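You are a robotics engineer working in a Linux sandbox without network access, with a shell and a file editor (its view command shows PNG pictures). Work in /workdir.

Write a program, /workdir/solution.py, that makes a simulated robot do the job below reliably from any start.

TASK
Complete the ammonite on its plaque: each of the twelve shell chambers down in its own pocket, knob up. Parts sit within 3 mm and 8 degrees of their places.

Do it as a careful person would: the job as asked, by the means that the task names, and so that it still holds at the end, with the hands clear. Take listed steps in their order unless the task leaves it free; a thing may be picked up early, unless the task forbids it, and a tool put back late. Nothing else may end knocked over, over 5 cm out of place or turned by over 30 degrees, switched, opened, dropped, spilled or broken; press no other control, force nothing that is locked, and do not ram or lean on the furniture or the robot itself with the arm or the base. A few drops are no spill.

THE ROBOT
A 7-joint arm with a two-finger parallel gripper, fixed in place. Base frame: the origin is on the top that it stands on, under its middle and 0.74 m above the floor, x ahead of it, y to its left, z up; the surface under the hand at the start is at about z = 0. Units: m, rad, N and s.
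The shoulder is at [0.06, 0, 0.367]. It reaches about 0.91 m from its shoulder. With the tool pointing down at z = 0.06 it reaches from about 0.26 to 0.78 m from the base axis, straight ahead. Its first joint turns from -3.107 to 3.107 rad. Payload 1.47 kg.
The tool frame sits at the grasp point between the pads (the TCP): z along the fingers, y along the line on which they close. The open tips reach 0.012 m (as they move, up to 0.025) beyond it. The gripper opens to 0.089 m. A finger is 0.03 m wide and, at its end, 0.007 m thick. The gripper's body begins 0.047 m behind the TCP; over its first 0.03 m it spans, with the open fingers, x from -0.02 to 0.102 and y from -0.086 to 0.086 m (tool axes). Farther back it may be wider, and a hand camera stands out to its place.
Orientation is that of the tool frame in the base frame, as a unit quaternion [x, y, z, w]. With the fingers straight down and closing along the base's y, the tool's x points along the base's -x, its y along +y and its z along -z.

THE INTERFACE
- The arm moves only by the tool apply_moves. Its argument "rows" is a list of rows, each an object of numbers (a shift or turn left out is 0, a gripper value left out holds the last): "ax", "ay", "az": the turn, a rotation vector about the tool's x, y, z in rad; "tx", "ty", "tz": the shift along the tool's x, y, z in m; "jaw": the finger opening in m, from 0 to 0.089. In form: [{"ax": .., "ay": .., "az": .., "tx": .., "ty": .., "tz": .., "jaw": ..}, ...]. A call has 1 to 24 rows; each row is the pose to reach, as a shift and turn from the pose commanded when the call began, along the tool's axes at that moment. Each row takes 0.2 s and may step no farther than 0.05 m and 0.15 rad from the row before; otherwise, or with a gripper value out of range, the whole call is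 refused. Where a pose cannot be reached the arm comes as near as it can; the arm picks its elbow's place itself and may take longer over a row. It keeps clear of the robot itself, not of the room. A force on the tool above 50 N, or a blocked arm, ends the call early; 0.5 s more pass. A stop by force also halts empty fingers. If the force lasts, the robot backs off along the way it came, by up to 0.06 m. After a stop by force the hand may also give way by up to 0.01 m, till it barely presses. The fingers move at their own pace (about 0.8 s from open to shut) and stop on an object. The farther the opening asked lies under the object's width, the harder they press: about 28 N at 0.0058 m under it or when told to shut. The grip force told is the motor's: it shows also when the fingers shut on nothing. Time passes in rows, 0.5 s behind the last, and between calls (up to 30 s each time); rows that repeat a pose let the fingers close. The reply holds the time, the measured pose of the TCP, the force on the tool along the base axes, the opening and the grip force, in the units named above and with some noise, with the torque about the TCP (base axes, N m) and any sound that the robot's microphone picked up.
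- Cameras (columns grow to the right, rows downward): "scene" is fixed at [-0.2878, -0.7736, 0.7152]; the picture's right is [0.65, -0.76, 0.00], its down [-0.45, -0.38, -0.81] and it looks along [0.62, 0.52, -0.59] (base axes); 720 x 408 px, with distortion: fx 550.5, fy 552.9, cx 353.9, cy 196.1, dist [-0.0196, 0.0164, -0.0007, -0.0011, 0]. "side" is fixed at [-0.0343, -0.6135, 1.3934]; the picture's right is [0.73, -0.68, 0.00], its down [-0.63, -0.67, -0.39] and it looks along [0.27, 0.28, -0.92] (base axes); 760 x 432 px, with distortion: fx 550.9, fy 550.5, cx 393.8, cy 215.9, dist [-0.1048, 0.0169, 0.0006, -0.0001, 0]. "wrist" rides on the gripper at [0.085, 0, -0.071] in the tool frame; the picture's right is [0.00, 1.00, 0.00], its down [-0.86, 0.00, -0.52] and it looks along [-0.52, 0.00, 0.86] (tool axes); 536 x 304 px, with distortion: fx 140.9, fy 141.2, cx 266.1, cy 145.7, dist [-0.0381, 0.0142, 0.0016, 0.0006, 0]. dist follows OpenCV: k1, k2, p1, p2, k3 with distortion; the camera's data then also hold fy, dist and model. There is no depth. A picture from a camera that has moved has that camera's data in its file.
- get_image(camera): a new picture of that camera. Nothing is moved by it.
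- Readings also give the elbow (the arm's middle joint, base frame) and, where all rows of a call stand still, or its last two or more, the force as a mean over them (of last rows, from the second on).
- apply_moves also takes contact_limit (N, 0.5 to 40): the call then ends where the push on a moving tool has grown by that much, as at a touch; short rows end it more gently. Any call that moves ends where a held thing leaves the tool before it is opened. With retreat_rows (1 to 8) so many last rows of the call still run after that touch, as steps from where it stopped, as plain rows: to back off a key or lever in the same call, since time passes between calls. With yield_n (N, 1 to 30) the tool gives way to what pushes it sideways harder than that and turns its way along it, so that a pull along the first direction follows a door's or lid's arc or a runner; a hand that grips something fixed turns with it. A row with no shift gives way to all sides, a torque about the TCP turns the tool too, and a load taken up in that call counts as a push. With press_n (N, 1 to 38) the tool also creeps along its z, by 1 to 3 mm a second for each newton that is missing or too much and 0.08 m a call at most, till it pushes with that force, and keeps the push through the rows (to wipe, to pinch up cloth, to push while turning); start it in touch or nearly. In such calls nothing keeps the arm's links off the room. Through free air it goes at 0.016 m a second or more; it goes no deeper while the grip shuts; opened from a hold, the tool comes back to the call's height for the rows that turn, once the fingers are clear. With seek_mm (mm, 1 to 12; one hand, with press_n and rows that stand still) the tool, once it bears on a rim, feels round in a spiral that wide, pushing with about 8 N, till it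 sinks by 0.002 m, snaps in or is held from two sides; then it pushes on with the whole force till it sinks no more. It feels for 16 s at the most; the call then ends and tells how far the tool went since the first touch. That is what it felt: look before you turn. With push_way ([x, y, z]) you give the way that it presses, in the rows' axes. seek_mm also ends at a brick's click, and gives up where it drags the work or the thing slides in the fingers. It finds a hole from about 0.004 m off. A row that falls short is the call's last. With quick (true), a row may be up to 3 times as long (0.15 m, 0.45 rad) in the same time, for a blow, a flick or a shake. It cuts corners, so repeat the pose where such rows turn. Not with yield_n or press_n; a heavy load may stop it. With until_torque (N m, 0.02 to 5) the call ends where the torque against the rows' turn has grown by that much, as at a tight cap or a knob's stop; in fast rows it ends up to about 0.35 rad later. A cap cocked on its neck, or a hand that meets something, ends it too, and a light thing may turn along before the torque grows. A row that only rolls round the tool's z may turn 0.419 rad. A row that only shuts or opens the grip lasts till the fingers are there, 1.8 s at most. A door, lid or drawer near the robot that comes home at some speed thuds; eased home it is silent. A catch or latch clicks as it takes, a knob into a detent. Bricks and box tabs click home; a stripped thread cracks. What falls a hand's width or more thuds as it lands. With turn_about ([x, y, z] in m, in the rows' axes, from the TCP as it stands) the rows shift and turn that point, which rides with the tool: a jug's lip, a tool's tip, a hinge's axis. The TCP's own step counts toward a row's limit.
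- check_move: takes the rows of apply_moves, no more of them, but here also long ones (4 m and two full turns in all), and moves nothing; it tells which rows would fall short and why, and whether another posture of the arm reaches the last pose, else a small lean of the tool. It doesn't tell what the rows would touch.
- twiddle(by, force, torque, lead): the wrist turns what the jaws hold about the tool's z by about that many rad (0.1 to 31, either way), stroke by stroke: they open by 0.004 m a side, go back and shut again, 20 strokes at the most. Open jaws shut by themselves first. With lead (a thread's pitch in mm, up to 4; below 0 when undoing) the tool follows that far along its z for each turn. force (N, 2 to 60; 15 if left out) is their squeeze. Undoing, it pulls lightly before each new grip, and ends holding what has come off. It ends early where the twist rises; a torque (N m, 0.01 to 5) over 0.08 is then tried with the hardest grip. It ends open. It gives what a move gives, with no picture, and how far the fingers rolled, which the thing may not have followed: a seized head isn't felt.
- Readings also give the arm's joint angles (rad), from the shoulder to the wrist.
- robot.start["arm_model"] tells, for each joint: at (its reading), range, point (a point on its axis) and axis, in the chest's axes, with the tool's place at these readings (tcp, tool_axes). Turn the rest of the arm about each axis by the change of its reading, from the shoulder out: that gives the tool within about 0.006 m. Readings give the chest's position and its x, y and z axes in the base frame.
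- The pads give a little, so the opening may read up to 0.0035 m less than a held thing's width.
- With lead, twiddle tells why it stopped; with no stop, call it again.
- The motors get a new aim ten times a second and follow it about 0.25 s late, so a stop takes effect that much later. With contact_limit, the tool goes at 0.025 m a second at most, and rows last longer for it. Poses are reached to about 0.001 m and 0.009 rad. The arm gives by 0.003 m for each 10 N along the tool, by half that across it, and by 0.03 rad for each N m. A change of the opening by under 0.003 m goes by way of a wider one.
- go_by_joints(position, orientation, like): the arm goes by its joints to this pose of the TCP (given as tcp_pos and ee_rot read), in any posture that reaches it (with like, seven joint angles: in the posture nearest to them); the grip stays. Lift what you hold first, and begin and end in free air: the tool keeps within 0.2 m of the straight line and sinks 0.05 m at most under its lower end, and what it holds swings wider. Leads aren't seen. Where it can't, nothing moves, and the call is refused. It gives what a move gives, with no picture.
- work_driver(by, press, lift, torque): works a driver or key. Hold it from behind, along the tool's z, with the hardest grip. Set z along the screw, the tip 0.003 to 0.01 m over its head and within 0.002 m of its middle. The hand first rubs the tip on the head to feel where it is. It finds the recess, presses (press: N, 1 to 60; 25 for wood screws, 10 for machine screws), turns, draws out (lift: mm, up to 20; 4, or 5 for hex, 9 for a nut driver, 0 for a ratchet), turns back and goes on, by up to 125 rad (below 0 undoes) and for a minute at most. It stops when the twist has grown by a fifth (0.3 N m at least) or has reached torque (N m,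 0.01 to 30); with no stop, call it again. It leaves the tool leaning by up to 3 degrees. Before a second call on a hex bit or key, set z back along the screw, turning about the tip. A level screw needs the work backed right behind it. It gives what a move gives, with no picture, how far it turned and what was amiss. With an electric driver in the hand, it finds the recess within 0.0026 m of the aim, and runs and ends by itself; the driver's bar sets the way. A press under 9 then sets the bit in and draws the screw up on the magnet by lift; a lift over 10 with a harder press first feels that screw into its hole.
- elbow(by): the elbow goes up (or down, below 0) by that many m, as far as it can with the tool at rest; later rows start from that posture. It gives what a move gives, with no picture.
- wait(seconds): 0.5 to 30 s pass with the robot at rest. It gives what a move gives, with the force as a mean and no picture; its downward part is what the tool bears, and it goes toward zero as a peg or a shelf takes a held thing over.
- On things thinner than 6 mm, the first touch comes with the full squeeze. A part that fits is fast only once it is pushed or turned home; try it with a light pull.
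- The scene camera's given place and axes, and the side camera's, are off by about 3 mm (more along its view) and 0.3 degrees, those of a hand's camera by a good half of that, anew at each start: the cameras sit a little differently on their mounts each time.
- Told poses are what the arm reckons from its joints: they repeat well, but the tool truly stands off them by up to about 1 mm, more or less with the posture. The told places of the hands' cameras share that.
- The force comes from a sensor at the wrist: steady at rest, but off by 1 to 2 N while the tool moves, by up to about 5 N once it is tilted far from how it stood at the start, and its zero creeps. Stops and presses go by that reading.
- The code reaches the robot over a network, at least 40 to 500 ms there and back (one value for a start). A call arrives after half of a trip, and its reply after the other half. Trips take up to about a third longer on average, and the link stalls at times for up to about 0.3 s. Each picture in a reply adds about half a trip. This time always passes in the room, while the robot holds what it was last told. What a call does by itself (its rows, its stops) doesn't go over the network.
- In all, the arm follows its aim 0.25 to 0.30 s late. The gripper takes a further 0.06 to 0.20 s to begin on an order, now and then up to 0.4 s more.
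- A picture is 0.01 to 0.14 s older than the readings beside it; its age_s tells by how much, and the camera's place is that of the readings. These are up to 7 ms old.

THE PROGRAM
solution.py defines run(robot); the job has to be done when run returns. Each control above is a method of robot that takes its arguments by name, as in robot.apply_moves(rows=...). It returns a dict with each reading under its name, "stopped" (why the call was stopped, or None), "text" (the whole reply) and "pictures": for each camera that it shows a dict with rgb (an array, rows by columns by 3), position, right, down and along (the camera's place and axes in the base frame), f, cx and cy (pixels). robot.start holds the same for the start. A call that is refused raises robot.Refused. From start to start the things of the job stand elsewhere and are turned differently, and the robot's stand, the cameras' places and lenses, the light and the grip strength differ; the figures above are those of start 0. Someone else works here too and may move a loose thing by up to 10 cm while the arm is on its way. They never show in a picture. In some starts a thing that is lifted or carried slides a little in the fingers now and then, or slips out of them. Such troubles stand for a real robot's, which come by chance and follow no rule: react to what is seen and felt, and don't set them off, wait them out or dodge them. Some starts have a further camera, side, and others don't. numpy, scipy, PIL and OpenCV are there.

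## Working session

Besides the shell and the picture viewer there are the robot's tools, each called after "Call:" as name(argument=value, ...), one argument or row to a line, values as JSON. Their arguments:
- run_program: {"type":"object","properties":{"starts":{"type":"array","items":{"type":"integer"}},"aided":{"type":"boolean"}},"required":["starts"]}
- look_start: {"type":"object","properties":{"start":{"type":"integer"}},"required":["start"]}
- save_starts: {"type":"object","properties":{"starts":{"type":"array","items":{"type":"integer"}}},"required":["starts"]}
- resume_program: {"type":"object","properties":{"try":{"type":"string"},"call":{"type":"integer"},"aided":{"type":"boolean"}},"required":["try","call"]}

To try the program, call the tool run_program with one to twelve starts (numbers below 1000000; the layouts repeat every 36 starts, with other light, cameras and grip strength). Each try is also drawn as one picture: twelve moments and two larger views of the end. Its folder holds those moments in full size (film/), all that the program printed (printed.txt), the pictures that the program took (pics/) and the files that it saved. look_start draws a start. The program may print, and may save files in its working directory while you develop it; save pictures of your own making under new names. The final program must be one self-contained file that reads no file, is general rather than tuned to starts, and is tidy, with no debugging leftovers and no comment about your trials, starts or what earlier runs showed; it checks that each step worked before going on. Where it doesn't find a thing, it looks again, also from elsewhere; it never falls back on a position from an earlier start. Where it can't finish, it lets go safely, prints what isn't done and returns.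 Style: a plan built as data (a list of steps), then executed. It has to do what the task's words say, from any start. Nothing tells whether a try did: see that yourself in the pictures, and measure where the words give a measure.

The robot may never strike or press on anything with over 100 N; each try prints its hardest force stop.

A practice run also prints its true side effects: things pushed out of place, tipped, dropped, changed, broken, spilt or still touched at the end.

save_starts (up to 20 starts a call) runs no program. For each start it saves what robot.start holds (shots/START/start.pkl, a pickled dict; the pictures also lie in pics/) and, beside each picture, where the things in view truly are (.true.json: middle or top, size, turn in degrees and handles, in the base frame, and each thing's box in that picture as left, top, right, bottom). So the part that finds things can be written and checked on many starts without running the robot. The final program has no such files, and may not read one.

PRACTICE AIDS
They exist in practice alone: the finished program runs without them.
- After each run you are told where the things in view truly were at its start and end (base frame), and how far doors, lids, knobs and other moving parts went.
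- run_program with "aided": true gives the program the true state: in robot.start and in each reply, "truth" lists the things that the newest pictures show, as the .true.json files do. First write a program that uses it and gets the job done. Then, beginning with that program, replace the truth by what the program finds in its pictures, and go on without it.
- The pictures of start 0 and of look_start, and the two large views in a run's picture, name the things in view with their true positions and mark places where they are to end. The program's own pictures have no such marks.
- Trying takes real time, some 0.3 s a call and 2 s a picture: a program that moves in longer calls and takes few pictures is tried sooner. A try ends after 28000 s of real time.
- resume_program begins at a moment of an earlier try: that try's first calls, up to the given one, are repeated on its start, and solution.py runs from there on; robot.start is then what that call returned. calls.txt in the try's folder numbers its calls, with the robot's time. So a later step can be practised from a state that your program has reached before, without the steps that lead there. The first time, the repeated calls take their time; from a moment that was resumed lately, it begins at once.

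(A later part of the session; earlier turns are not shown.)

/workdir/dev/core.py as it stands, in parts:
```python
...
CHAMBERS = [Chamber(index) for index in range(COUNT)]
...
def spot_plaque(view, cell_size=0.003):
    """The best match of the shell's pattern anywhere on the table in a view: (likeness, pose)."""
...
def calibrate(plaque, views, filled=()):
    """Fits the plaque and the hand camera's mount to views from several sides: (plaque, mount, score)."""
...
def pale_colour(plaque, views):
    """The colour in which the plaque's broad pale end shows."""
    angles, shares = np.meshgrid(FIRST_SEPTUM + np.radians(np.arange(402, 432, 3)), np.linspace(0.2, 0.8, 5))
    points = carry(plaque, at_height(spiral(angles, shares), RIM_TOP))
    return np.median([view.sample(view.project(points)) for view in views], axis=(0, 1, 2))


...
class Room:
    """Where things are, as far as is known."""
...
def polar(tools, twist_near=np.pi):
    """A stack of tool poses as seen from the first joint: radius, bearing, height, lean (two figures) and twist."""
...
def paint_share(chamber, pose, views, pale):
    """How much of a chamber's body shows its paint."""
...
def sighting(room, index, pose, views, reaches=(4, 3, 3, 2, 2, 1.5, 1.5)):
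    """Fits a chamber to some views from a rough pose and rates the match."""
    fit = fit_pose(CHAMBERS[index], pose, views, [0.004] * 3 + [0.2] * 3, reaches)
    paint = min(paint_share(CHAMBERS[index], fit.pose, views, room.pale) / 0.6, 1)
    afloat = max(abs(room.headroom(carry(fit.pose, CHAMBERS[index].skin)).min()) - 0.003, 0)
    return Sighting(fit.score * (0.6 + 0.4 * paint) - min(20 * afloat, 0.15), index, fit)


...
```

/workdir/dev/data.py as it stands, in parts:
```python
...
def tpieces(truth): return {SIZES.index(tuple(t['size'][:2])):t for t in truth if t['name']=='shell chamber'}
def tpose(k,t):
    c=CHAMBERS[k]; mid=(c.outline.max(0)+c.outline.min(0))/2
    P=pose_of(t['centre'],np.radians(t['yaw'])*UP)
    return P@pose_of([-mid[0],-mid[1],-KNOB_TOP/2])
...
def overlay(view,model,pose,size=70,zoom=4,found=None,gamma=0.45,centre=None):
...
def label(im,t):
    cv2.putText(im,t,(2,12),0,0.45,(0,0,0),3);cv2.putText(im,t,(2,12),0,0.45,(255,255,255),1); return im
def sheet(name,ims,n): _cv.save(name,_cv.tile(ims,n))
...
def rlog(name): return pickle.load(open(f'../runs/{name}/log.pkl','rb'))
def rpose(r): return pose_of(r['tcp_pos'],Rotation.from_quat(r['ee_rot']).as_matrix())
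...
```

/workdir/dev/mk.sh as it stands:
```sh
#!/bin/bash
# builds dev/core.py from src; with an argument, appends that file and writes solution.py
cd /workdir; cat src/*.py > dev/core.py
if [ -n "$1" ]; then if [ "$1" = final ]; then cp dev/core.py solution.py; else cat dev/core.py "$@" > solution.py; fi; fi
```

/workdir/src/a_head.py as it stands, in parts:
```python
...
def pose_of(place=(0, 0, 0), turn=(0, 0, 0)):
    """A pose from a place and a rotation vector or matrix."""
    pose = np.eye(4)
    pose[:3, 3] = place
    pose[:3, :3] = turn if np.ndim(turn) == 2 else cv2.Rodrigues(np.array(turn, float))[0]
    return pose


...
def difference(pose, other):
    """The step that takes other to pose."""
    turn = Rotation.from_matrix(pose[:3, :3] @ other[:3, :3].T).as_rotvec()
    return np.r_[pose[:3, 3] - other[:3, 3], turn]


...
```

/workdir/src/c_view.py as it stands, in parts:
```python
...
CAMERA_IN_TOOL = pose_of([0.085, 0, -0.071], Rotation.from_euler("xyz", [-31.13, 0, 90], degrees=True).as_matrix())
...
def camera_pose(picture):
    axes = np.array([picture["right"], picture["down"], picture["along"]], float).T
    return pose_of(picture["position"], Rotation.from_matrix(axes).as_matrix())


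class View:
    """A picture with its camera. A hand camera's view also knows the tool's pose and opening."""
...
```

```bash
cd /workdir; cat src/g_search.py src/h_grips.py
```

```text
# ---------------------------------------------------------------- telling which chamber lies how

SEARCH_CELL, SEARCH_HALF, SEARCH_SHIFT, BINS = 0.0015, 56, 16, 8
SEARCH_LEVELS = np.arange(0, 0.075, 0.003)
# Orange, cream, brown and yellow, each from glaring to rich, as log(red / green) and log(green / blue) against the pale.
PAINTS = np.array([[(1.15, 0.3), (1.6, 2.0)], [(-0.05, -0.3), (0.08, 0.3)], [(0.5, 0.05), (1.0, 0.75)], [(0.42, 1.1), (0.5, 2.4)]])


def paint_likeness(light, pale):
    """How like each of the four paints some light is, along a new first axis."""
    hue = -np.diff(np.log(np.maximum(light / pale * pale[1], 0) + DARK / 4), axis=-1) * [1, 0.4]
    likeness = []
    for start, end in PAINTS * [1, 0.4]:
        share = np.clip((hue - start) @ (end - start) / np.sum((end - start) ** 2), 0, 1)
        likeness.append(np.exp(-0.5 * np.sum((hue - start - share[..., None] * (end - start)) ** 2, axis=-1) / 0.17 ** 2))
    return np.float32(likeness)


def paint_share(chamber, pose, views, pale):
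    """How much of a chamber's body shows its paint."""
    shares = []
    for view in views:
        points = chamber.core[~chamber.behind_knob(chamber.core, carry(inverse(pose), view.eye))]
        pixels = view.project(carry(pose, points))
        pixels = pixels[view.shows(pixels, view.free())]
        if len(pixels):
            shares.append(paint_likeness(view.sample(pixels[None], cv2.blur(view.light, (2, 2))), pale)[chamber.index % 4].mean())
    return np.mean(shares) if shares else 0.0


def evidence(view, place, pale):
    """What a view bears out about a place, as [level, kind, row, column]: edges of each direction, then each paint."""
    grid = floor_grid(pose_of(at_height(place, 0)), (SEARCH_HALF * SEARCH_CELL,) * 2, SEARCH_CELL, 0)
    free = view.free(3)
    volume = []
    for height in SEARCH_LEVELS:
        pixels = view.project(at_height(grid, height))
        light = view.sample(pixels)
        level = cv2.GaussianBlur(np.log(light + DARK), (0, 0), 0.6) @ COLOUR_AXES
        dy, dx = np.gradient(level - cv2.GaussianBlur(level, (0, 0), 3), axis=(0, 1))
        xx, yy, xy = (dx * dx).sum(-1), (dy * dy).sum(-1), (dx * dy).sum(-1)
        strength = (xx + yy) / (xx + yy + (2.5 * view.grain(level[..., 0])) ** 2)
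        across = np.arctan2(2 * xy, xx - yy) - 2 * np.pi * np.arange(BINS)[:, None, None] / BINS
        support = np.r_[strength * np.cos(across), paint_likeness(cv2.blur(light, (3, 3)), pale)]
        support = np.where(view.shows(pixels, free), support, 0.15)
        volume.append([cv2.GaussianBlur(np.float32(layer), (0, 0), 0.7) for layer in support])
    return np.array(volume)


def attitudes(chamber, tilts):
    """Turns in which a chamber may lie: tilted by the given angles or, for None, fallen on a side."""
    if tilts is None:
        hull = ConvexHull(chamber.corners).equations[:, :3]
        ups = -hull[np.abs(hull[:, 2]) < 0.9]
        ups = ups[~np.triu(ups @ ups.T > np.cos(0.2), 1).any(0)]
    else:
        ways = [heading(np.linspace(0, 2 * np.pi, 1 + int(22 * np.sin(tilt)), endpoint=False)) for tilt in tilts]
        ups = np.concatenate([np.cos(tilt) * UP + np.sin(tilt) * way for tilt, way in zip(tilts, ways)])
    leans = Rotation.from_rotvec(unit(np.cross(ups, UP)) * np.arccos(ups[:, 2:])).as_matrix()
    yaws = np.linspace(0, 2 * np.pi, int(max(chamber.radius, 0.022) * 2 * np.pi / 0.004), endpoint=False)
    return (Rotation.from_rotvec(yaws[:, None] * UP).as_matrix()[:, None] @ leans).reshape(-1, 3, 3)


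def likely_poses(chamber, turns, floors, place, views, volumes):
    """The few poses near a place, on one of some floors, that the views bear out best, each with its merit."""
    centre = turns @ [0, 0, THICKNESS * 0.7]
    sunk = (chamber.corners @ turns[:, 2].T).min(0)
    poses = np.concatenate([stack_of(at_height(place - centre, 0) + (floor - sunk)[:, None] * UP, turns) for floor in floors])
    core = carry(poses, chamber.core[::4])
    side = 2 * SEARCH_SHIFT + 1
    totals, counts = np.zeros((len(poses), side, side), np.float32), np.zeros(len(poses))
    for view, volume in zip(views, volumes):
        points, tangents, seen = chamber.edges(np.einsum("nij,ni->nj", poses[:, :3, :3], view.eye - poses[:, :3, 3]))
        points, tangents = carry(poses, points), tangents @ poses[:, :3, :3].transpose(0, 2, 1)
        across = np.cross(tangents, view.eye - points)
        kinds = np.round(np.arctan2(across[..., 1], across[..., 0]) * BINS / np.pi).astype(int) % BINS
        kinds = np.c_[kinds, np.full(core.shape[:2], BINS + chamber.index % 4)]
        points, seen = np.concatenate([points, core], axis=1), np.c_[seen, np.ones(core.shape[:2], bool)]
        levels = np.clip(np.round(points[..., 2] / SEARCH_LEVELS[1]), 0, len(SEARCH_LEVELS) - 1).astype(int)
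        cells = np.round((points[..., :2] - place[:2]) / SEARCH_CELL).astype(int) + SEARCH_HALF - SEARCH_SHIFT
        cells = np.clip(cells, 0, 2 * (SEARCH_HALF - SEARCH_SHIFT))
        windows = np.lib.stride_tricks.sliding_window_view(volume, (side, side), axis=(2, 3))
        for number, mask in enumerate(seen):
            totals[number] += windows[levels[number, mask], kinds[number, mask], *cells[number, mask].T[::-1]].sum(0)
        counts += seen.sum(1)
    best = totals.reshape(len(poses), -1).argmax(1)
    merits = totals.max((1, 2)) / (counts + 20)
    poses[:, :2, 3] += (np.c_[best % side, best // side] - SEARCH_SHIFT) * SEARCH_CELL
    chosen = []
    for number in np.argsort(-merits)[:200]:
        if len(chosen) < 6 and all(np.linalg.norm(difference(poses[number], other)[3:]) > 0.4 for _, other in chosen):
            chosen.append((merits[number], poses[number]))
    return chosen


@dataclass
class Sighting:
    merit: float
    index: int
    fit: Fit


def sighting(room, index, pose, views, reaches=(4, 3, 3, 2, 2, 1.5, 1.5)):
    """Fits a chamber to some views from a rough pose and rates the match."""
    fit = fit_pose(CHAMBERS[index], pose, views, [0.004] * 3 + [0.2] * 3, reaches)
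    paint = min(paint_share(CHAMBERS[index], fit.pose, views, room.pale) / 0.6, 1)
    afloat = max(abs(room.headroom(carry(fit.pose, CHAMBERS[index].skin)).min()) - 0.003, 0)
    return Sighting(fit.score * (0.6 + 0.4 * paint) - min(20 * afloat, 0.15), index, fit)


def beyond_doubt(found):
    """Whether the best of some sightings is good and well ahead of all that would be handled differently."""
    if not found:
        return False
    best = found[0]
    axes = slice(0, 3) if tilt_of(best.fit.pose) < 0.1 else slice(2, 3)
    rivals = [one.merit for one in found if one.index != best.index
              or np.abs(one.fit.pose - best.fit.pose)[:3, axes].max() > 0.25
              or np.linalg.norm((one.fit.pose - best.fit.pose)[:3, 3]) > 0.005]
    return best.merit > max(rivals + [0.45]) + 0.1


def resting(room, index, pose):
    """A fitted pose, corrected so that the chamber rests on what lies under it; and whether it lies flat."""
    ground = ground_height(room.plaque, pose[:3, 3])
    if tilt_of(pose) < 0.1 and abs(pose[2, 3] - ground) < 0.004 and ground < SLATE_TOP:
        middle = carry(pose, [0, 0, THICKNESS])
        return pose_of(at_height(middle, ground), yaw_of(pose) * UP), True
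    return raised(pose, np.clip(-room.headroom(carry(pose, CHAMBERS[index].skin)).min(), -0.001, 0.002)), False


def recognise(room, views, place, indices):
    """Sightings of some chambers at a place, the best first."""
    volumes = [evidence(view, place, room.pale) for view in views]
    near = slice(SEARCH_HALF - 24, SEARCH_HALF + 25)
    paints = np.mean([volume[4:14:3, BINS:, near, near] for volume in volumes], axis=0)
    paints = [max(cv2.blur(layer, (5, 5)).max() for layer in layers) for layers in paints.swapaxes(0, 1)]
    floors = np.unique(ground_height(room.plaque, place + 0.03 * heading(np.arange(8) * np.pi / 4)))
    found = []
    for tilts in ((0,), (0.23, 0.48), None):
        guesses = [(merit, index, pose) for index in indices if paints[index % 4] > 0.4 for merit, pose in
                   likely_poses(CHAMBERS[index], attitudes(CHAMBERS[index], tilts), floors, place, views, volumes)]
        found += [sighting(room, index, pose, views) for _, index, pose in sorted(guesses, key=lambda guess: -guess[0])[:10]]
        found.sort(key=lambda one: -one.merit)
        if beyond_doubt(found) and found[0].merit > 0.7:
            break
    return found


# ---------------------------------------------------------------- choosing how to hold a chamber

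READY, LOOSENED = 0.03, 0.018                 # openings on the way to a knob and after letting it go
TIP = tip_reach(2 * KNOB_RADIUS)
KNOB_MIDDLE = np.array([0, 0, (THICKNESS + KNOB_TOP) / 2])
SLANTS = np.radians([0, 15, -15, 30, -30, 45, 60, *range(75, 116, 5), *range(-115, -74, 5)])
STEEPEST = 1.08                               # the most that the hand can lean near the table


def tool_turns(spins, slants):
    """Turns of a tool that points down, spun about the vertical and slanted so that the camera's side rises."""
    return (Rotation.from_rotvec(np.outer(spins, UP)).as_matrix() @ POINTING_DOWN
            @ Rotation.from_rotvec(np.outer(slants, [0, 1, 0])).as_matrix())


def slant_of(held):
    return np.arctan2(held[..., 0, 2], -held[..., 2, 2])


def load_of(chamber, held):
    """A held chamber as balls in the tool's frame."""
    return np.c_[carry(held, chamber.corners), np.zeros(len(chamber.corners))]


def backed_off(tools, balls):
    """A stack of tool poses, drawn back along the fingers till some balls clear all things."""
    lowest = (carry(tools, balls[:, :3])[..., 2] - balls[:, 3]).min(1)
    distance = np.maximum(OVER_THINGS + 0.004 - lowest, 0.03) / -tools[:, 2, 2]
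    return stack_of(tools[:, :3, 3] - distance[:, None] * tools[:, :3, 2], tools[:, :3, :3])


def knob_grips(room, index):
    """The ways to take a loose chamber by its knob: a stack of its poses in the tool's frame, and the cost of each."""
    chamber, pose = CHAMBERS[index], room.loose[index]
    options = np.array(list(itertools.product(np.radians(np.arange(0, 360, 10)), SLANTS, np.arange(-8, 9) * 0.002)))
    options = options[(pose[:3, :3] @ tool_turns(*options.T[:2]))[:, 2, 2] < -0.62]
    spins, slants, offsets = options.T
    turns = tool_turns(spins, slants)

    # The fingers go in till they nearly touch the chamber's face or the ground.
    extent = chamber.outline @ heading(spins)[:, :2].T
    face = np.linspace(extent.min(0), extent.max(0), 60).T[..., None] * heading(spins)[:, None]
    face = (face + THICKNESS * UP - KNOB_MIDDLE) @ turns
    under = np.abs(face[..., 0] + offsets[:, None]) < FINGER_HALF_WIDTH + 0.002
    depths = np.where(under, TIP + 0.002 - face[..., 2], TIP - 0.012).max(1)
    tools = pose @ stack_of(KNOB_MIDDLE - np.einsum("nij,nj->ni", turns, np.c_[offsets, 0 * depths, depths]), turns)
    lack = np.maximum(0.002 - room.headroom(carry(tools, hand_balls(READY)[:, :3])).min(1), 0)
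    tools[:, :3, 3] += (lack / tools[:, 2, 2])[:, None] * tools[:, :3, 2]

    helds = inverse(tools) @ pose
    axis = carry(helds, np.outer(np.arange(THICKNESS, KNOB_TOP, 0.001), UP))
    length = 0.001 * ((np.abs(axis[..., 0]) < FINGER_HALF_WIDTH - 0.0015) & (axis[..., 2] < TIP - 0.0015)).sum(1)
    good = (length > 0.0055) & within_reach(tools)
    tools, helds, length, offsets, slants = (part[good] for part in (tools, helds, length, offsets, slants))
    if not len(tools):
        return helds, length
    hovers = backed_off(tools, hand_balls(READY))
    gap = np.min([room.clearance(poses, hand_balls(READY), but=index) for poses in (tools, (tools + hovers) / 2, hovers)], axis=0)
    lean = np.arccos(np.clip(-tools[:, 2, 2], -1, 1))
    costs = (150 * np.maximum(0.014 - length, 0) + 1.5 * lean + 0.5 * np.abs(np.sin(slants)) * (np.abs(slants) < 1)
             + 40 * np.abs(offsets - 0.008) * (slants == 0) + 3 * (slants < -1) + awkwardness(tools, gap))
    good = (gap > 0.0005) & within_reach(hovers)
    return helds[good], costs[good]


def awkwardness(tools, gaps):
    """A cost for tool poses with little room about them or with the wrist near its end."""
    return 150 * np.maximum(0.006 - gaps, 0) + np.maximum(np.abs(polar(tools)[:, 5] - np.pi) - 2.2, 0)


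def pocket_costs(room, index, helds):
    """What each way to hold a chamber costs at its pocket; infinite where it won't do."""
    tools = room.seat(index) @ inverse(helds)
    gaps = room.clearance(tools, hand_balls(LOOSENED), but=index)
    good = (gaps > 0.001) & within_reach(tools) & within_reach(raised(tools, 0.04)) & (np.abs(slant_of(helds)) < 0.3)
    rims = carry(helds, at_height(CHAMBERS[index].rim, THICKNESS))
    shown = ((rims[..., 0] > FINGER_HALF_WIDTH) | (np.abs(rims[..., 1]) > 0.016)).mean(1)
    return np.where(good, awkwardness(tools, gaps) + 2 * (1 - shown), np.inf)


def resting_places(room, index, held):
    """Tool poses that set a held chamber down on a free part of the board, as upright as can be; the handiest first."""
    chamber, slant = CHAMBERS[index], slant_of(held)
    spots = carry(room.plaque, at_height(list(itertools.product((-0.32, -0.26, -0.2, 0.2, 0.26, 0.32), np.linspace(-0.09, 0.11, 5))), 0))
    room_about = np.min([np.full(len(spots), 0.05)] + [
        np.linalg.norm((spots - pose[:3, 3])[:, :2], axis=1) - CHAMBERS[other].radius - chamber.radius
        for other, pose in room.loose.items() if other != index], axis=0)
    spot, spin = np.array(list(itertools.product(np.flatnonzero(room_about > 0.008), range(0, 360, 15)))).reshape(-1, 2).T
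    lean = min(slant, STEEPEST) if slant > -1 else slant + tilt_of(room.loose[index])
    tools = stack_of(spots[spot], tool_turns(np.radians(spin), np.full(len(spot), lean)))
    corners = carry(tools @ held, chamber.corners)
    tools[:, :2, 3] -= corners[..., :2].mean(1) - spots[spot, :2]
    tools[:, 2, 3] += BOARD_TOP - corners[..., 2].min(1)
    gaps = room.clearance(tools, hand_balls(READY), but=index)
    radius = np.linalg.norm(spots[spot] - FIRST_AXIS, axis=1)
    good = (gaps > 0.0005) & within_reach(tools) & within_reach(raised(tools, 0.05)) & (radius > 0.26)
    costs = awkwardness(tools, gaps) + 30 * (0.05 - room_about[spot]) + 3 * np.abs(radius - 0.42) + np.abs(polar(tools)[:, 3])
    return tools[good][np.argsort(costs[good])]


def varied(poses, count):
    """The numbers of up to count poses of a stack, in its order, leaving out those much like an earlier one."""
    numbers = []
    for number, pose in enumerate(poses):
        unlike = np.abs(poses[numbers] - pose).reshape(-1, 16).max(1, initial=0) > 0.22
        unlike |= np.linalg.norm(poses[numbers, :3, 3] - pose[:3, 3], axis=-1) > 0.08
        if unlike.all():
            numbers.append(number)
        if len(numbers) == count:
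            break
    return numbers


def centred(held):
    """A chamber's pose in the tool's frame, once the pads have brought its knob between them."""
    axis = held[:3, 2]
    turn = pose_of(turn=np.cross(axis, unit(axis * [1, 0, 1])))[:3, :3] @ held[:3, :3]
    return pose_of(carry(held, KNOB_MIDDLE) * [1, 0, 1] - turn @ KNOB_MIDDLE, turn)
```

```bash
cd /workdir; cat src/i_job.py; cat dev/data.py; ls dev runs
```

```text
# ---------------------------------------------------------------- the job

STATIONS = ((-0.11, 0.13), (-0.33, 0.13), (-0.33, -0.14), (-0.11, -0.17), (0.11, -0.17), (0.33, -0.15), (0.33, 0.13), (0.11, 0.13))
FLAT_DOUBT = [0.003, 0.003, 0.0002, 0.003, 0.003, 0.15]


def trace(*words): pass


class Job:
    def __init__(self, robot):
        self.robot, self.arm, self.room = robot, Arm(robot), None
        self.surveys = []

    # ------------------------------------------------------------ finding things

    def find_plaque(self):
        pictures = self.robot.start["pictures"]
        views = [self.arm.view_of(picture) if camera == "wrist" else View(picture) for camera, picture in pictures.items()]
        likeness, plaque = max(map(spot_plaque, views), key=lambda match: match[0])
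        if likeness < 0.4:
            raise Trouble("the plaque is not in sight")
        self.room = Room(plaque)
        self.arm.unwind(self.room)
        self.measure_plaque()

    def measure_plaque(self):
        arm, room, views = self.arm, self.room, []
        for _ in range(5):
            view = arm.look_at(room, at_height(room.plaque[:3, 3], RIM_TOP), 0.15, (0.085,), views)
            if view is None:
                break
            views.append(view)
            if len(views) >= 3:
                plaque, mount, score = calibrate(spot_plaque(view)[1], views, room.seated)
                trace('plaque', score, plaque[:3, 3] * 1000, difference(mount, CAMERA_IN_TOOL) * 1000)
                if score > 0.65:
                    room.plaque, arm.mount, room.pale = plaque, mount, pale_colour(plaque, views)
                    return
        raise Trouble("the plaque's pockets do not show clearly")

    def inspect(self, place):
        """Looks closely at a place, from more sides while in doubt; notes what lies there and returns its index."""
        room, views, found = self.room, [], []
        for ahead in (0.025, 0.08, 0.05, 0.03, 0.08):
            view = self.arm.look_at(room, at_height(place, SIGHT_HEIGHT + ground_height(room.plaque, place) / 2), 0.132, (ahead,), views)
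            views += [view] if view else []
            if view and len(views) > 1:
                found = recognise(room, views[-4:], place, set(range(COUNT)) - room.seated)
                trace(' inspect', place[:2], len(views), [(one.index, round(one.merit, 2), round(np.degrees(tilt_of(one.fit.pose)))) for one in found[:3]])
                if not found or found[0].merit < 0.25 + 0.04 * len(views) or beyond_doubt(found):
                    break
        if not found or found[0].merit < 0.45:
            return None
        room.loose[found[0].index] = resting(room, found[0].index, found[0].fit.pose)[0]
        return found[0].index

    def search(self, wanted, near=None):
        """Looks for some chambers, first about a place if one is given, then all over the table from ever new sides."""
        room = self.room
        stations = carry(room.plaque, at_height(STATIONS, SIGHT_HEIGHT))
        for targets in ([] if near is None else [[at_height(near, SIGHT_HEIGHT)] * 3]) + [stations] * 2:
            views = []
            for target in targets:
                earlier = [view for other, view in self.surveys if np.allclose(other, target)][-2:]
                view = self.arm.look_at(room, target, 0.22, (0.07,), earlier)
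                if view:
                    views.append(view)
                    self.surveys.append((target, view))
            places = spot_things(views, room.plaque) if views else []
            places = [place for place in places if len(targets) == len(stations) or np.linalg.norm(place - targets[0]) < 0.17]
            misses = 0
            while places and misses < 6 and not wanted <= set(room.loose):
                plainest = places[:max(len(wanted - set(room.loose)) - 3, 1)]
                place = places.pop(int(np.argmin([np.linalg.norm(place - self.arm.tool[:3, 3]) for place in plainest])))
                if all(np.linalg.norm((place - pose[:3, 3])[:2]) > CHAMBERS[index].radius + 0.005 for index, pose in room.loose.items()):
                    misses += self.inspect(place) is None
            if wanted <= set(room.loose):
                return
        raise Trouble(f"chambers {sorted(index + 1 for index in wanted - set(room.loose))} are not to be found")

    def find_chambers(self):
        self.search(set(range(COUNT)))

    def find_again(self, index, near):
        self.room.loose.pop(index, None)
        if self.inspect(at_height(near, SIGHT_HEIGHT)) != index:
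            self.search({index}, near)

    # ------------------------------------------------------------ handling a chamber

    def approach(self, index):
        """Brings the open hand over a loose chamber: its planned pose in the hand, and whether that suits its pocket."""
        arm, room, pose = self.arm, self.room, self.room.loose[index]
        arm.unwind(room)
        helds, costs = knob_grips(room, index)
        costs = costs + 0.1 * np.abs(polar(pose @ inverse(helds))[:, 5] - arm.stance()[5])
        at_pocket = pocket_costs(room, index, helds) if resting(room, index, pose)[1] else np.full(len(helds), np.inf)
        order = np.argsort(costs + np.minimum(at_pocket, 8))
        for number in order[varied(helds[order], 40)]:
            grip = pose @ inverse(helds[number])
            if at_pocket[number] < np.inf or len(resting_places(room, index, helds[number])):
                if arm.travel(room, backed_off(grip[None], hand_balls(READY))[0], READY, then=[grip]):
                    trace(' grip', index, 'slant %.0f' % np.degrees(slant_of(helds[number])), helds[number][:3, 3] * 1000, 'cost %.2f %.2f' % (costs[number], at_pocket[number]), arm.stance(), np.array(arm.reading['joint angles']))
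                    return helds[number], at_pocket[number] < np.inf
        raise Trouble("the hand cannot get at its knob")

    def take(self, index, held):
        """Grips and lifts a chamber from just over it; its pose in the hand, or None if the hand comes up empty."""
        arm, room, chamber = self.arm, self.room, CHAMBERS[index]
        pose, flat = resting(room, index, room.loose[index])
        view = arm.look()
        fit = fit_pose(chamber, pose, [view], FLAT_DOUBT if flat else [0.001] * 3 + [0.03] * 3, (4, 3, 2, 2, 1.5, 1.5))
        trace(' before grip', fit.scores, fit.counts, difference(fit.pose, pose) * 1000)
        if fit.score < 0.33 or np.linalg.norm(difference(fit.pose, pose)[:3]) > 0.005:
            return None
        grip = pose_of((fit.pose @ inverse(held))[:3, 3], arm.tool[:3, :3]) if flat else fit.pose @ inverse(held)
        hover = arm.tool
        arm.line(grip @ pose_of([0, 0, -0.022]))
        if arm.line(grip, step=0.003, contact_limit=4):
            arm.settle(grip)
            held = centred(inverse(arm.tool) @ fit.pose)
            arm.set_jaw(0)
            trace(' gripped', arm.jaw, arm.reading['grip_force'], arm.reading['wrist_force'], difference(arm.tool, grip) * 1000)
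            if self.holding():
                arm.line(backed_off(arm.tool[None], load_of(chamber, held))[0], step=0.012, rest=1)
            if self.holding():
                return held
            arm.set_jaw(READY)
        arm.line(hover)
        return None

    def holding(self):
        return 0.005 < self.arm.jaw < 0.0135

    def let_go(self):
        arm = self.arm
        arm.set_jaw(LOOSENED)
        lowest = carry(arm.tool, hand_balls(LOOSENED)[:, :3])[:, 2].min()
        arm.line(raised(arm.tool, max(OVER_THINGS + 0.012 - lowest, 0.01)), step=0.01, rest=1)

    def put_aside(self, index, held):
        """Sets a held chamber down on the board, upright if the grip allows."""
        arm, room, load = self.arm, self.room, load_of(CHAMBERS[index], held)
        places = resting_places(room, index, held)
        for tool in places[varied(places, 30)]:
            if arm.travel(room, raised(tool, OVER_THINGS + 0.005 - BOARD_TOP), load=load, then=[tool]):
                trace(' aside', arm.stance(), np.array(arm.reading['joint angles']))
                break
        else:
            tool = room.loose[index] @ inverse(held)
        arm.line(raised(tool, 0.01))
        arm.line(raised(tool, -0.004), step=0.001, contact_limit=2.5)
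        trace(' down', difference(arm.tool, tool) * 1000, arm.reading['wrist_force'])
        room.loose[index] = arm.tool @ held
        self.let_go()

    def pose_in_hand(self, index, held, views):
        """Fits a held chamber to views; a poor match is tried again as if the chamber had slid."""
        views = [view.from_tool() for view in views]
        doubt = [0.0005, 0.0004, 0.0003, 0.005, 0.01, 0.05]
        return fit_pose(CHAMBERS[index], held, views, doubt, (3, 2, 2, 1.5, 1.5, 1.5))

    def pocket_in(self, view, index, held):
        """The chamber's seat as one view shows it."""
        mask = view.free().copy()
        for other, pose in [(index, view.tool @ held)] + [(other, self.room.seat(other)) for other in self.room.seated]:
            outline = cv2.convexHull(view.project(carry(pose, CHAMBERS[other].corners)).astype(np.int32))
            cv2.fillConvexPoly(mask, outline, 0)
        fit = fit_pose(Shell(self.room.seated), self.room.plaque, [view], [0.002, 0.002, 0.001, 0.003, 0.003, 0.005],
                       (4, 3, 2, 1.5, 1.5), [cv2.erode(mask, disc(3))])
        seat = fit.pose @ CHAMBERS[index].seat
        trace(' pocket', fit.scores, fit.counts, difference(seat, self.room.seat(index)) * 1000)
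        return seat

    def insert(self, index, held):
        """Carries a held chamber to its pocket and feels it in; says whether it went down."""
        arm, room = self.arm, self.room
        views = [arm.look()]
        fit = self.pose_in_hand(index, held, views)
        trace(' in hand', fit.scores, fit.counts, difference(fit.pose, held) * 1000)
        tool = room.seat(index) @ inverse(fit.pose)
        if not arm.travel(room, raised(tool, OVER_THINGS + 0.004 - SLATE_TOP), load=load_of(CHAMBERS[index], held), then=[tool]):
            return False
        views.append(arm.look())
        fit = self.pose_in_hand(index, held, views)
        trace(' in hand', fit.scores, fit.counts, difference(fit.pose, held) * 1000, np.sqrt(np.diag(fit.spread)) * 1000)
        seat = self.pocket_in(views[-1], index, fit.pose)
        for x, y, yaw in ((0, 0, 0), (1, 0, 0), (-1, 0, 0), (0, 1, 0), (0, -1, 0), (0, 0, 1), (0, 0, -1)):
            shift = np.r_[0.0006 * (x * tool[:3, 0] + y * tool[:3, 1]), 0, 0, yaw * 0.0006 / CHAMBERS[index].radius]
            tool = nudged(seat, shift) @ inverse(fit.pose)
            arm.line(raised(tool, THICKNESS + 0.002), step=0.012, rest=1)
            arm.settle(raised(tool, THICKNESS + 0.002))
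            rest = np.array(arm.reading['wrist_force'])
            arm.line(raised(tool, THICKNESS - 0.0015), step=0.0007, rest=2, contact_limit=4)
            push = np.array(arm.reading['wrist_force']) - rest
            trace(' probe', (x, y, yaw), difference(arm.tool, tool) * 1000, push)
            if push[2] < 1.5 and not arm.reading['stopped']:
                arm.line(raised(tool, -0.0015), step=0.001, contact_limit=4)
                trace(' bottom', difference(arm.tool, tool) * 1000, np.array(arm.reading['wrist_force']) - rest)
                if difference(arm.tool, tool)[2] < 0.002:
                    return True
        arm.line(raised(tool, OVER_THINGS + 0.004 - SLATE_TOP))
        return False

    def set_chamber(self, index):
        arm, room = self.arm, self.room
        for _ in range(8):
            if index not in room.loose:
                self.search({index})
            held, direct = self.approach(index)
            held = self.take(index, held)
            if held is not None and direct and self.insert(index, held):
                self.let_go()
                room.loose.pop(index)
                room.seated.add(index)
                fit = fit_pose(CHAMBERS[index], room.seat(index), [arm.look()], [0.001] * 3 + [0.03] * 3, (3, 2, 1.5, 1.5))
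                trace(' seated', fit.scores, difference(fit.pose, room.seat(index)) * 1000)
                return
            if held is not None:
                self.put_aside(index, held)
            self.find_again(index, room.loose[index][:3, 3])
        raise Trouble("it would not go in")


def run(robot):
    job = Job(robot)
    job.find_plaque()
    job.find_chambers()
    for index in range(COUNT):
        job.set_chamber(index)
from core import *
import pickle,time
from lib1 import SIZES
np.set_printoptions(linewidth=220,suppress=True,precision=2)
RUNS={0:'004_start0',3:'005_start3',20:'005_start20',28:'005_start28'}
def log(s): return pickle.load(open(f'../runs/{RUNS[s]}/log.pkl','rb'))
def wview(e,mount=CAMERA_IN_TOOL):
    R=camera_pose(e['pic'])[:3,:3]@CAMERA_IN_TOOL[:3,:3].T
    return View(e['pic'],pose_of(e['read']['tcp_pos'],R),e['read']['gripper_width'],mount)
def tplaque(L):
    for e in L:
        for t in e['truth'] or []:
            if t['name']=='ammonite plaque': return pose_of([*t['centre'][:2],0],np.radians(t['yaw'])*UP)
def tpieces(truth): return {SIZES.index(tuple(t['size'][:2])):t for t in truth if t['name']=='shell chamber'}
def tpose(k,t):
    c=CHAMBERS[k]; mid=(c.outline.max(0)+c.outline.min(0))/2
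    P=pose_of(t['centre'],np.radians(t['yaw'])*UP)
    return P@pose_of([-mid[0],-mid[1],-KNOB_TOP/2])
import cv as _cv
def overlay(view,model,pose,size=70,zoom=4,found=None,gamma=0.45,centre=None):
    c=view.project((pose[:3,3]+0.012*pose[:3,2]) if centre is None else centre)
    x0,y0=np.round(c-size/2).astype(int)
    M=np.array([[zoom,0,-zoom*x0+(zoom-1)/2],[0,zoom,-zoom*y0+(zoom-1)/2]],float)
    im=cv2.warpAffine(view.light,M,(size*zoom,size*zoom),flags=cv2.INTER_CUBIC)
    im=(255*np.clip(im/max(np.percentile(im,99.5),0.05),0,1)**gamma).astype('uint8').copy()
    if model is not None:
        p,_,ok=model.edges(carry(inverse(pose),[view.eye])); p=p[ok]; uv=view.project(carry(pose,p))
        for u in uv@M[:,:2].T+M[:,2]: cv2.circle(im,tuple(np.round(u).astype(int).tolist()),1,(0,255,0),-1)
    return im
def label(im,t):
    cv2.putText(im,t,(2,12),0,0.45,(0,0,0),3);cv2.putText(im,t,(2,12),0,0.45,(255,255,255),1); return im
def sheet(name,ims,n): _cv.save(name,_cv.tile(ims,n))
def setup(s):
    L=log(s); T=tplaque(L); V=[wview(e) for e in L if e['tag']=='plaque']
    p,m,sc=calibrate(T,V); return L,p,m
def rlog(name): return pickle.load(open(f'../runs/{name}/log.pkl','rb'))
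def rpose(r): return pose_of(r['tcp_pos'],Rotation.from_quat(r['ee_rot']).as_matrix())
SETS=[3,4,7,8,10,19,23,25,28,31]
def dset(s): return pickle.load(open(f'/tmp/set{s}.pkl','rb'))
def show(light,g=0.45): return (255*np.clip(light/np.percentile(light,99),0,1)**g).astype('uint8')
dev:
T.npy
T2.npy
avg.py
ba.py
ba2.py
bap.py
core.py
cv.py
data.py
fit2.py
fitT.py
geo.py
lib0.py
lib1.py
list.py
look1.py
look2.py
look3.py
look4.py
m2.py
mk.sh
mount.py
p0.pkl
p1_1.0.pkl
p1_2.2.pkl
prep.py
rec.py
t_cal.py
t_col.py
t_fit.py
t_gr.py
t_pl.py
t_rec.py
t_shape.py
t_spot.py
x_post.py
x_survey.py

runs:
003_start0
004_start0
005_start20
005_start28
005_start3
005_start5
006_start4
007_start10
007_start19
007_start23
007_start25
007_start28
007_start3
007_start31
007_start7
007_start8
008_start18
008_start25
```

```bash
cd /workdir; dev/mk.sh dev/rec.py; python -c "import ast;ast.parse(open('solution.py').read())"; ls /tmp/set*.pkl | head -3
```

```text
/tmp/set10.pkl
/tmp/set19.pkl
/tmp/set23.pkl
```

Call:
run_program(
  starts=[0],
  aided=true,
)

```text
start 0: the program ran to its end; ended at 114 s after 75 calls; force stops 0; side effects: none; picture: runs/009_start0/film.png
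truly, at the start (base frame, m): shell chamber middle [0.483, -0.494, 0.015], turned -161.0 degrees; shell chamber middle [0.35, 0.073, 0.024], turned 78.0 degrees; shell chamber middle [0.273, -0.033, 0.024], turned 129.0 degrees; shell chamber middle [0.167, -0.37, 0.024], turned 23.0 degrees; shell chamber middle [0.45, 0.173, 0.024], turned -122.0 degrees; shell chamber middle [0.488, -0.174, 0.015], turned -34.0 degrees; shell chamber middle [0.327, 0.166, 0.024], turned 47.0 degrees; shell chamber middle [0.067, -0.288, 0.015], turned 59.0 degrees; shell chamber middle [0.186, -0.004, 0.024], turned -175.0 degrees; shell chamber middle [0.404, -0.437, 0.024], turned -38.0 degrees; shell chamber middle [0.383, -0.591, 0.024], turned 93.0 degrees; shell chamber middle [0.495, 0.021, 0.019], turned -172.0 degrees; ammonite plaque middle [0.285, -0.2, 0.02], turned -90.0 degrees; fossil project board middle [0.295, -0.2, 0.005], turned -90.0 degrees
truly, at the end (base frame, m): shell chamber middle [0.483, -0.494, 0.015], turned -161.0 degrees; shell chamber middle [0.35, 0.073, 0.024], turned 78.0 degrees; shell chamber middle [0.273, -0.033, 0.024], turned 129.0 degrees; shell chamber middle [0.167, -0.37, 0.024], turned 23.0 degrees; shell chamber middle [0.45, 0.173, 0.024], turned -122.0 degrees; shell chamber middle [0.488, -0.174, 0.015], turned -34.0 degrees; shell chamber middle [0.327, 0.166, 0.024], turned 47.0 degrees; shell chamber middle [0.067, -0.288, 0.015], turned 59.0 degrees; shell chamber middle [0.186, -0.004, 0.024], turned -175.0 degrees; shell chamber middle [0.404, -0.437, 0.024], turned -38.0 degrees; shell chamber middle [0.383, -0.591, 0.024], turned 93.0 degrees; shell chamber middle [0.495, 0.021, 0.019], turned -172.0 degrees;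 ammonite plaque middle [0.285, -0.2, 0.02], turned -90.0 degrees; fossil project board middle [0.295, -0.2, 0.005], turned -90.0 degrees; orange t-shirt middle [0.36, 0.323, 0.022], its own corners (two of the hem, then the upper outer ends) [[0.336, 0.374, 0.003], [0.366, 0.319, 0.002], [0.298, 0.291, 0.001], [0.475, 0.367, 0.002]], the middle of its top edge [0.395, 0.278, 0.002], 22% lying open
Traceback (most recent call last):
  File "solution.py", line 1342, in run
    try: _run(r)
         ~~~~^^^
  File "solution.py", line 1315, in run
    job.find_chambers()
    ~~~~~~~~~~~~~~~~~^^
  File "solution.py", line 1169, in find_chambers
    self.search(set(range(COUNT)))
    ~~~~~~~~~~~^^^^^^^^^^^^^^^^^^^
  File "solution.py", line 1163, in search
    misses += self.inspect(place) is None
              ~~~~~~~~~~~~^^^^^^^
  File "solution.py", line 1132, in inspect
    view = self.arm.look_at(room, at_height(place, SIGHT_HEIGHT + ground_height(room.plaque, place) / 2), 0.132, (ahead,), views)
  File "solution.py", line 749, in look_at
    if self.travel(room, tools[choice], OPEN):
       ~~~~~~~~~~~^^^^^^^^^^^^^^^^^^^^^^^^^^^
  File "solution.py", line 728, in travel
    raise Trouble(f"the arm did not get through: {self.reading['stopped'] or 'it fell short'}")
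<run_path>.Trouble: the arm did not get through: stopped in row 2: the arm was blocked (arm near the robot's body); the commanded pose is now the measured one

calls 76 cpu 29
```

```bash
cd /workdir; cat runs/009_start0/trace.txt; tail -8 runs/009_start0/calls.txt | cut -c1-250; cat > dev/tail.py <<'E'
import sys
from data import *
L=rlog(sys.argv[1]); a=int(sys.argv[2]) if len(sys.argv)>2 else -8; b=int(sys.argv[3]) if len(sys.argv)>3 else None
for i,(n,kw,r) in list(enumerate(L))[a:b]:
    if isinstance(r,str): print(i,n,r); continue
    s=f"{i} {n} {len(kw.get('rows',[])) or ''} { {k:v for k,v in kw.items() if k not in ('rows','position','orientation','like')} or ''}"
    if n=='check_move': s+=r['text'][:100]
    elif 'tcp_pos' in r: s+=f" t={r['clock']:.1f} {np.array(r['tcp_pos'])*1000} pol {polar(rpose(r)[None])[0]} J {np.array(r['joint angles'])} F {np.array(r['wrist_force'])} w {r['gripper_width']*1000:.1f} {r['stopped'] or ''}"
    print(s)
E
cd dev; python tail.py 009_start0 -14
```

```text
[9] plaque 0.9248661690527126 [ 285.36 -200.17    0.  ] [ 0.16  1.46  1.53  0.01 -0.27 -0.03]
[39]  inspect [ 0.41 -0.44] 2 [(9, (0.66), 1), (9, (0.61), 7), (9, (0.56), 8)]
[45]  inspect [ 0.38 -0.57] 2 [(10, (0.59), 2), (10, (0.51), 4), (10, (0.39), 11)]
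[51]  inspect [ 0.17 -0.37] 2 [(3, (0.54), 4), (3, (0.5), 3), (3, (0.5), 6)]
[54]  inspect [ 0.17 -0.37] 3 [(3, (0.59), 4), (3, (0.57), 4), (3, (0.54), 2)]
[60]  inspect [ 0.08 -0.29] 2 [(7, (0.62), 1), (7, (0.59), 3), (7, (0.5), 5)]
[66]  inspect [0.18 0.  ] 2 [(8, (0.74), 1), (0, (0.42), 3), (4, (0.42), 6)]
[72]  inspect [ 0.27 -0.03] 2 [(2, (0.45), 1), (2, (0.43), 4), (2, (0.37), 14)]
[75]   stopped: stopped in row 2: the arm was blocked (arm near the robot's body); the commanded pose is now the measured one [-0.3, 0.1, -0.1]
68 101.1 s apply_moves
69 101.3 s get_image
70 101.8 s check_move
71 103.7 s apply_moves
72 103.9 s get_image
73 107.5 s check_move
74 113.1 s apply_moves
75 114.1 s apply_moves
62 apply_moves 15  t=90.4 [218.1 -52.5 101.6] pol [ 0.17 -0.32  0.1  -0.11  0.28  5.22] J [-0.85 -0.27  0.74  3.05  0.21  0.6  -2.11] F [ 0.   0.2 -0.1] w 88.7 
63 get_image  {'camera': 'wrist'}
64 check_move 17 every row is in reach
65 apply_moves 18  t=95.4 [197.5  -1.   82. ] pol [ 0.14 -0.01  0.08 -0.    0.3   3.6 ] J [-0.38 -0.18  0.47  3.13  0.23  0.48 -0.59] F [-0.4  0.1 -0.3] w 88.7 
66 get_image  {'camera': 'wrist'}
67 check_move 17 every row is in reach
68 apply_moves 18  t=101.1 [257.4 -92.   83.5] pol [ 0.22 -0.44  0.08  0.   -0.    4.9 ] J [-0.46 -0.08  0.04  3.12  0.04  0.1  -1.79] F [-0.1  0.2  0. ] w 88.7 
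69 get_image  {'camera': 'wrist'}
70 check_move 5 every row is in reach
71 apply_moves 6  t=103.7 [273.7 -38.   83.4] pol [ 0.22 -0.18  0.08  0.    0.01  5.17] J [-0.21 -0.08  0.05  3.11  0.05  0.11 -2.06] F [-0.2 -0.2 -0.1] w 88.7 
72 get_image  {'camera': 'wrist'}
73 check_move 16 every row is in reach
74 apply_moves 24  t=113.1 [273.6  -8.3  83.8] pol [ 0.21 -0.04  0.08  0.    0.    2.48] J [-0.45 -0.09  0.57  3.11  0.45  0.12  0.38] F [-0.4 -0.2 -0.2] w 88.7 
75 apply_moves 9  t=114.1 [273.9  -8.4  83.7] pol [ 0.21 -0.04  0.08  0.    0.    2.48] J [-0.45 -0.09  0.57  3.11  0.44  0.12  0.38] F [-0.3  0.1 -0.1] w 88.7 stopped in row 2: the arm was blocked (arm near the robot's body); the commanded pose is now the measured one
```

```bash
cd /workdir/dev; cat >> data.py <<'E'
def rviews(L,mount=CAMERA_IN_TOOL):
    """hand views of a recorded run by call number"""
    out={};last=L[0][2]
    for i,(n,kw,r) in enumerate(L):
        if isinstance(r,str): continue
        if 'tcp_pos' in r: last=r
        if n=='get_image' and kw['camera']=='wrist':
            p=r['pictures']['wrist']
            out[i]=View(p,pose_of(last['tcp_pos'],camera_pose(p)[:3,:3]@CAMERA_IN_TOOL[:3,:3].T),last['gripper_width'],mount)
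    return out
def rtruth(L,i):
    out={}
    for n,kw,r in L[:i+1]:
        if not isinstance(r,str) and r.get('truth'): out.update(tpieces(r['truth']))
    return out
def rroom(L):
    V=rviews(L); vs=list(V.values())[:3]
    p,m,sc=calibrate(spot_plaque(vs[-1])[1],vs); room=Room(p); room.pale=pale_colour(p,vs)
    return room,m,rviews(L,m)
E
cat > t1.py <<'E'
from data import *
L=rlog('009_start0'); room,m,V=rroom(L); print(list(V))
ims=[]
for k,ids in ((9,(36,39)),(10,(42,45)),(3,(48,51)),(7,(57,60)),(8,(63,66)),(2,(69,72))):
    T=tpose(k,rtruth(L,ids[-1])[k]); vs=[V[i] for i in ids]
    s=sighting(room,k,T,vs); print(k,s.merit,s.fit.scores,s.fit.counts,difference(s.fit.pose,T)*1000,paint_share(CHAMBERS[k],s.fit.pose,vs,room.pale))
    for v in vs: ims+=[label(overlay(v,None,s.fit.pose,size=64),f'{k}'),overlay(v,CHAMBERS[k],s.fit.pose,size=64)]
sheet('t1.png',ims,4)
E
python t1.py
```

```text
[3, 6, 9, 12, 15, 18, 21, 24, 27, 30, 33, 36, 39, 42, 45, 48, 51, 54, 57, 60, 63, 66, 69, 72]
9 0.6645250687767409 [0.91 0.49] [64 88] [-0.89  0.75 -1.2   5.2  16.76  4.44] 0.949808
10 0.5856243502041611 [0.66 0.54] [63 92] [ -0.03  -0.36  -0.23   1.69 -33.97  -1.28] 0.64352536
3 0.5151344642656381 [0.88 0.32] [48 69] [-1.61  0.35 -1.52 27.15 51.48 -2.47] 0.50235057
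7 0.6155371204220912 [0.77 0.5 ] [61 86] [  0.02  -0.03  -0.26 -19.65  -1.27   7.68] 0.63151145
8 0.7332623295874429 [0.68 0.9 ] [81 91] [  0.26  -0.22  -1.     9.76 -20.07 -17.55] 0.47933212
2 0.4555553075967038 [0.34 0.56] [60 68] [  0.27  -0.67  -0.99  16.65  -5.3  -11.81] 0.7873554
```

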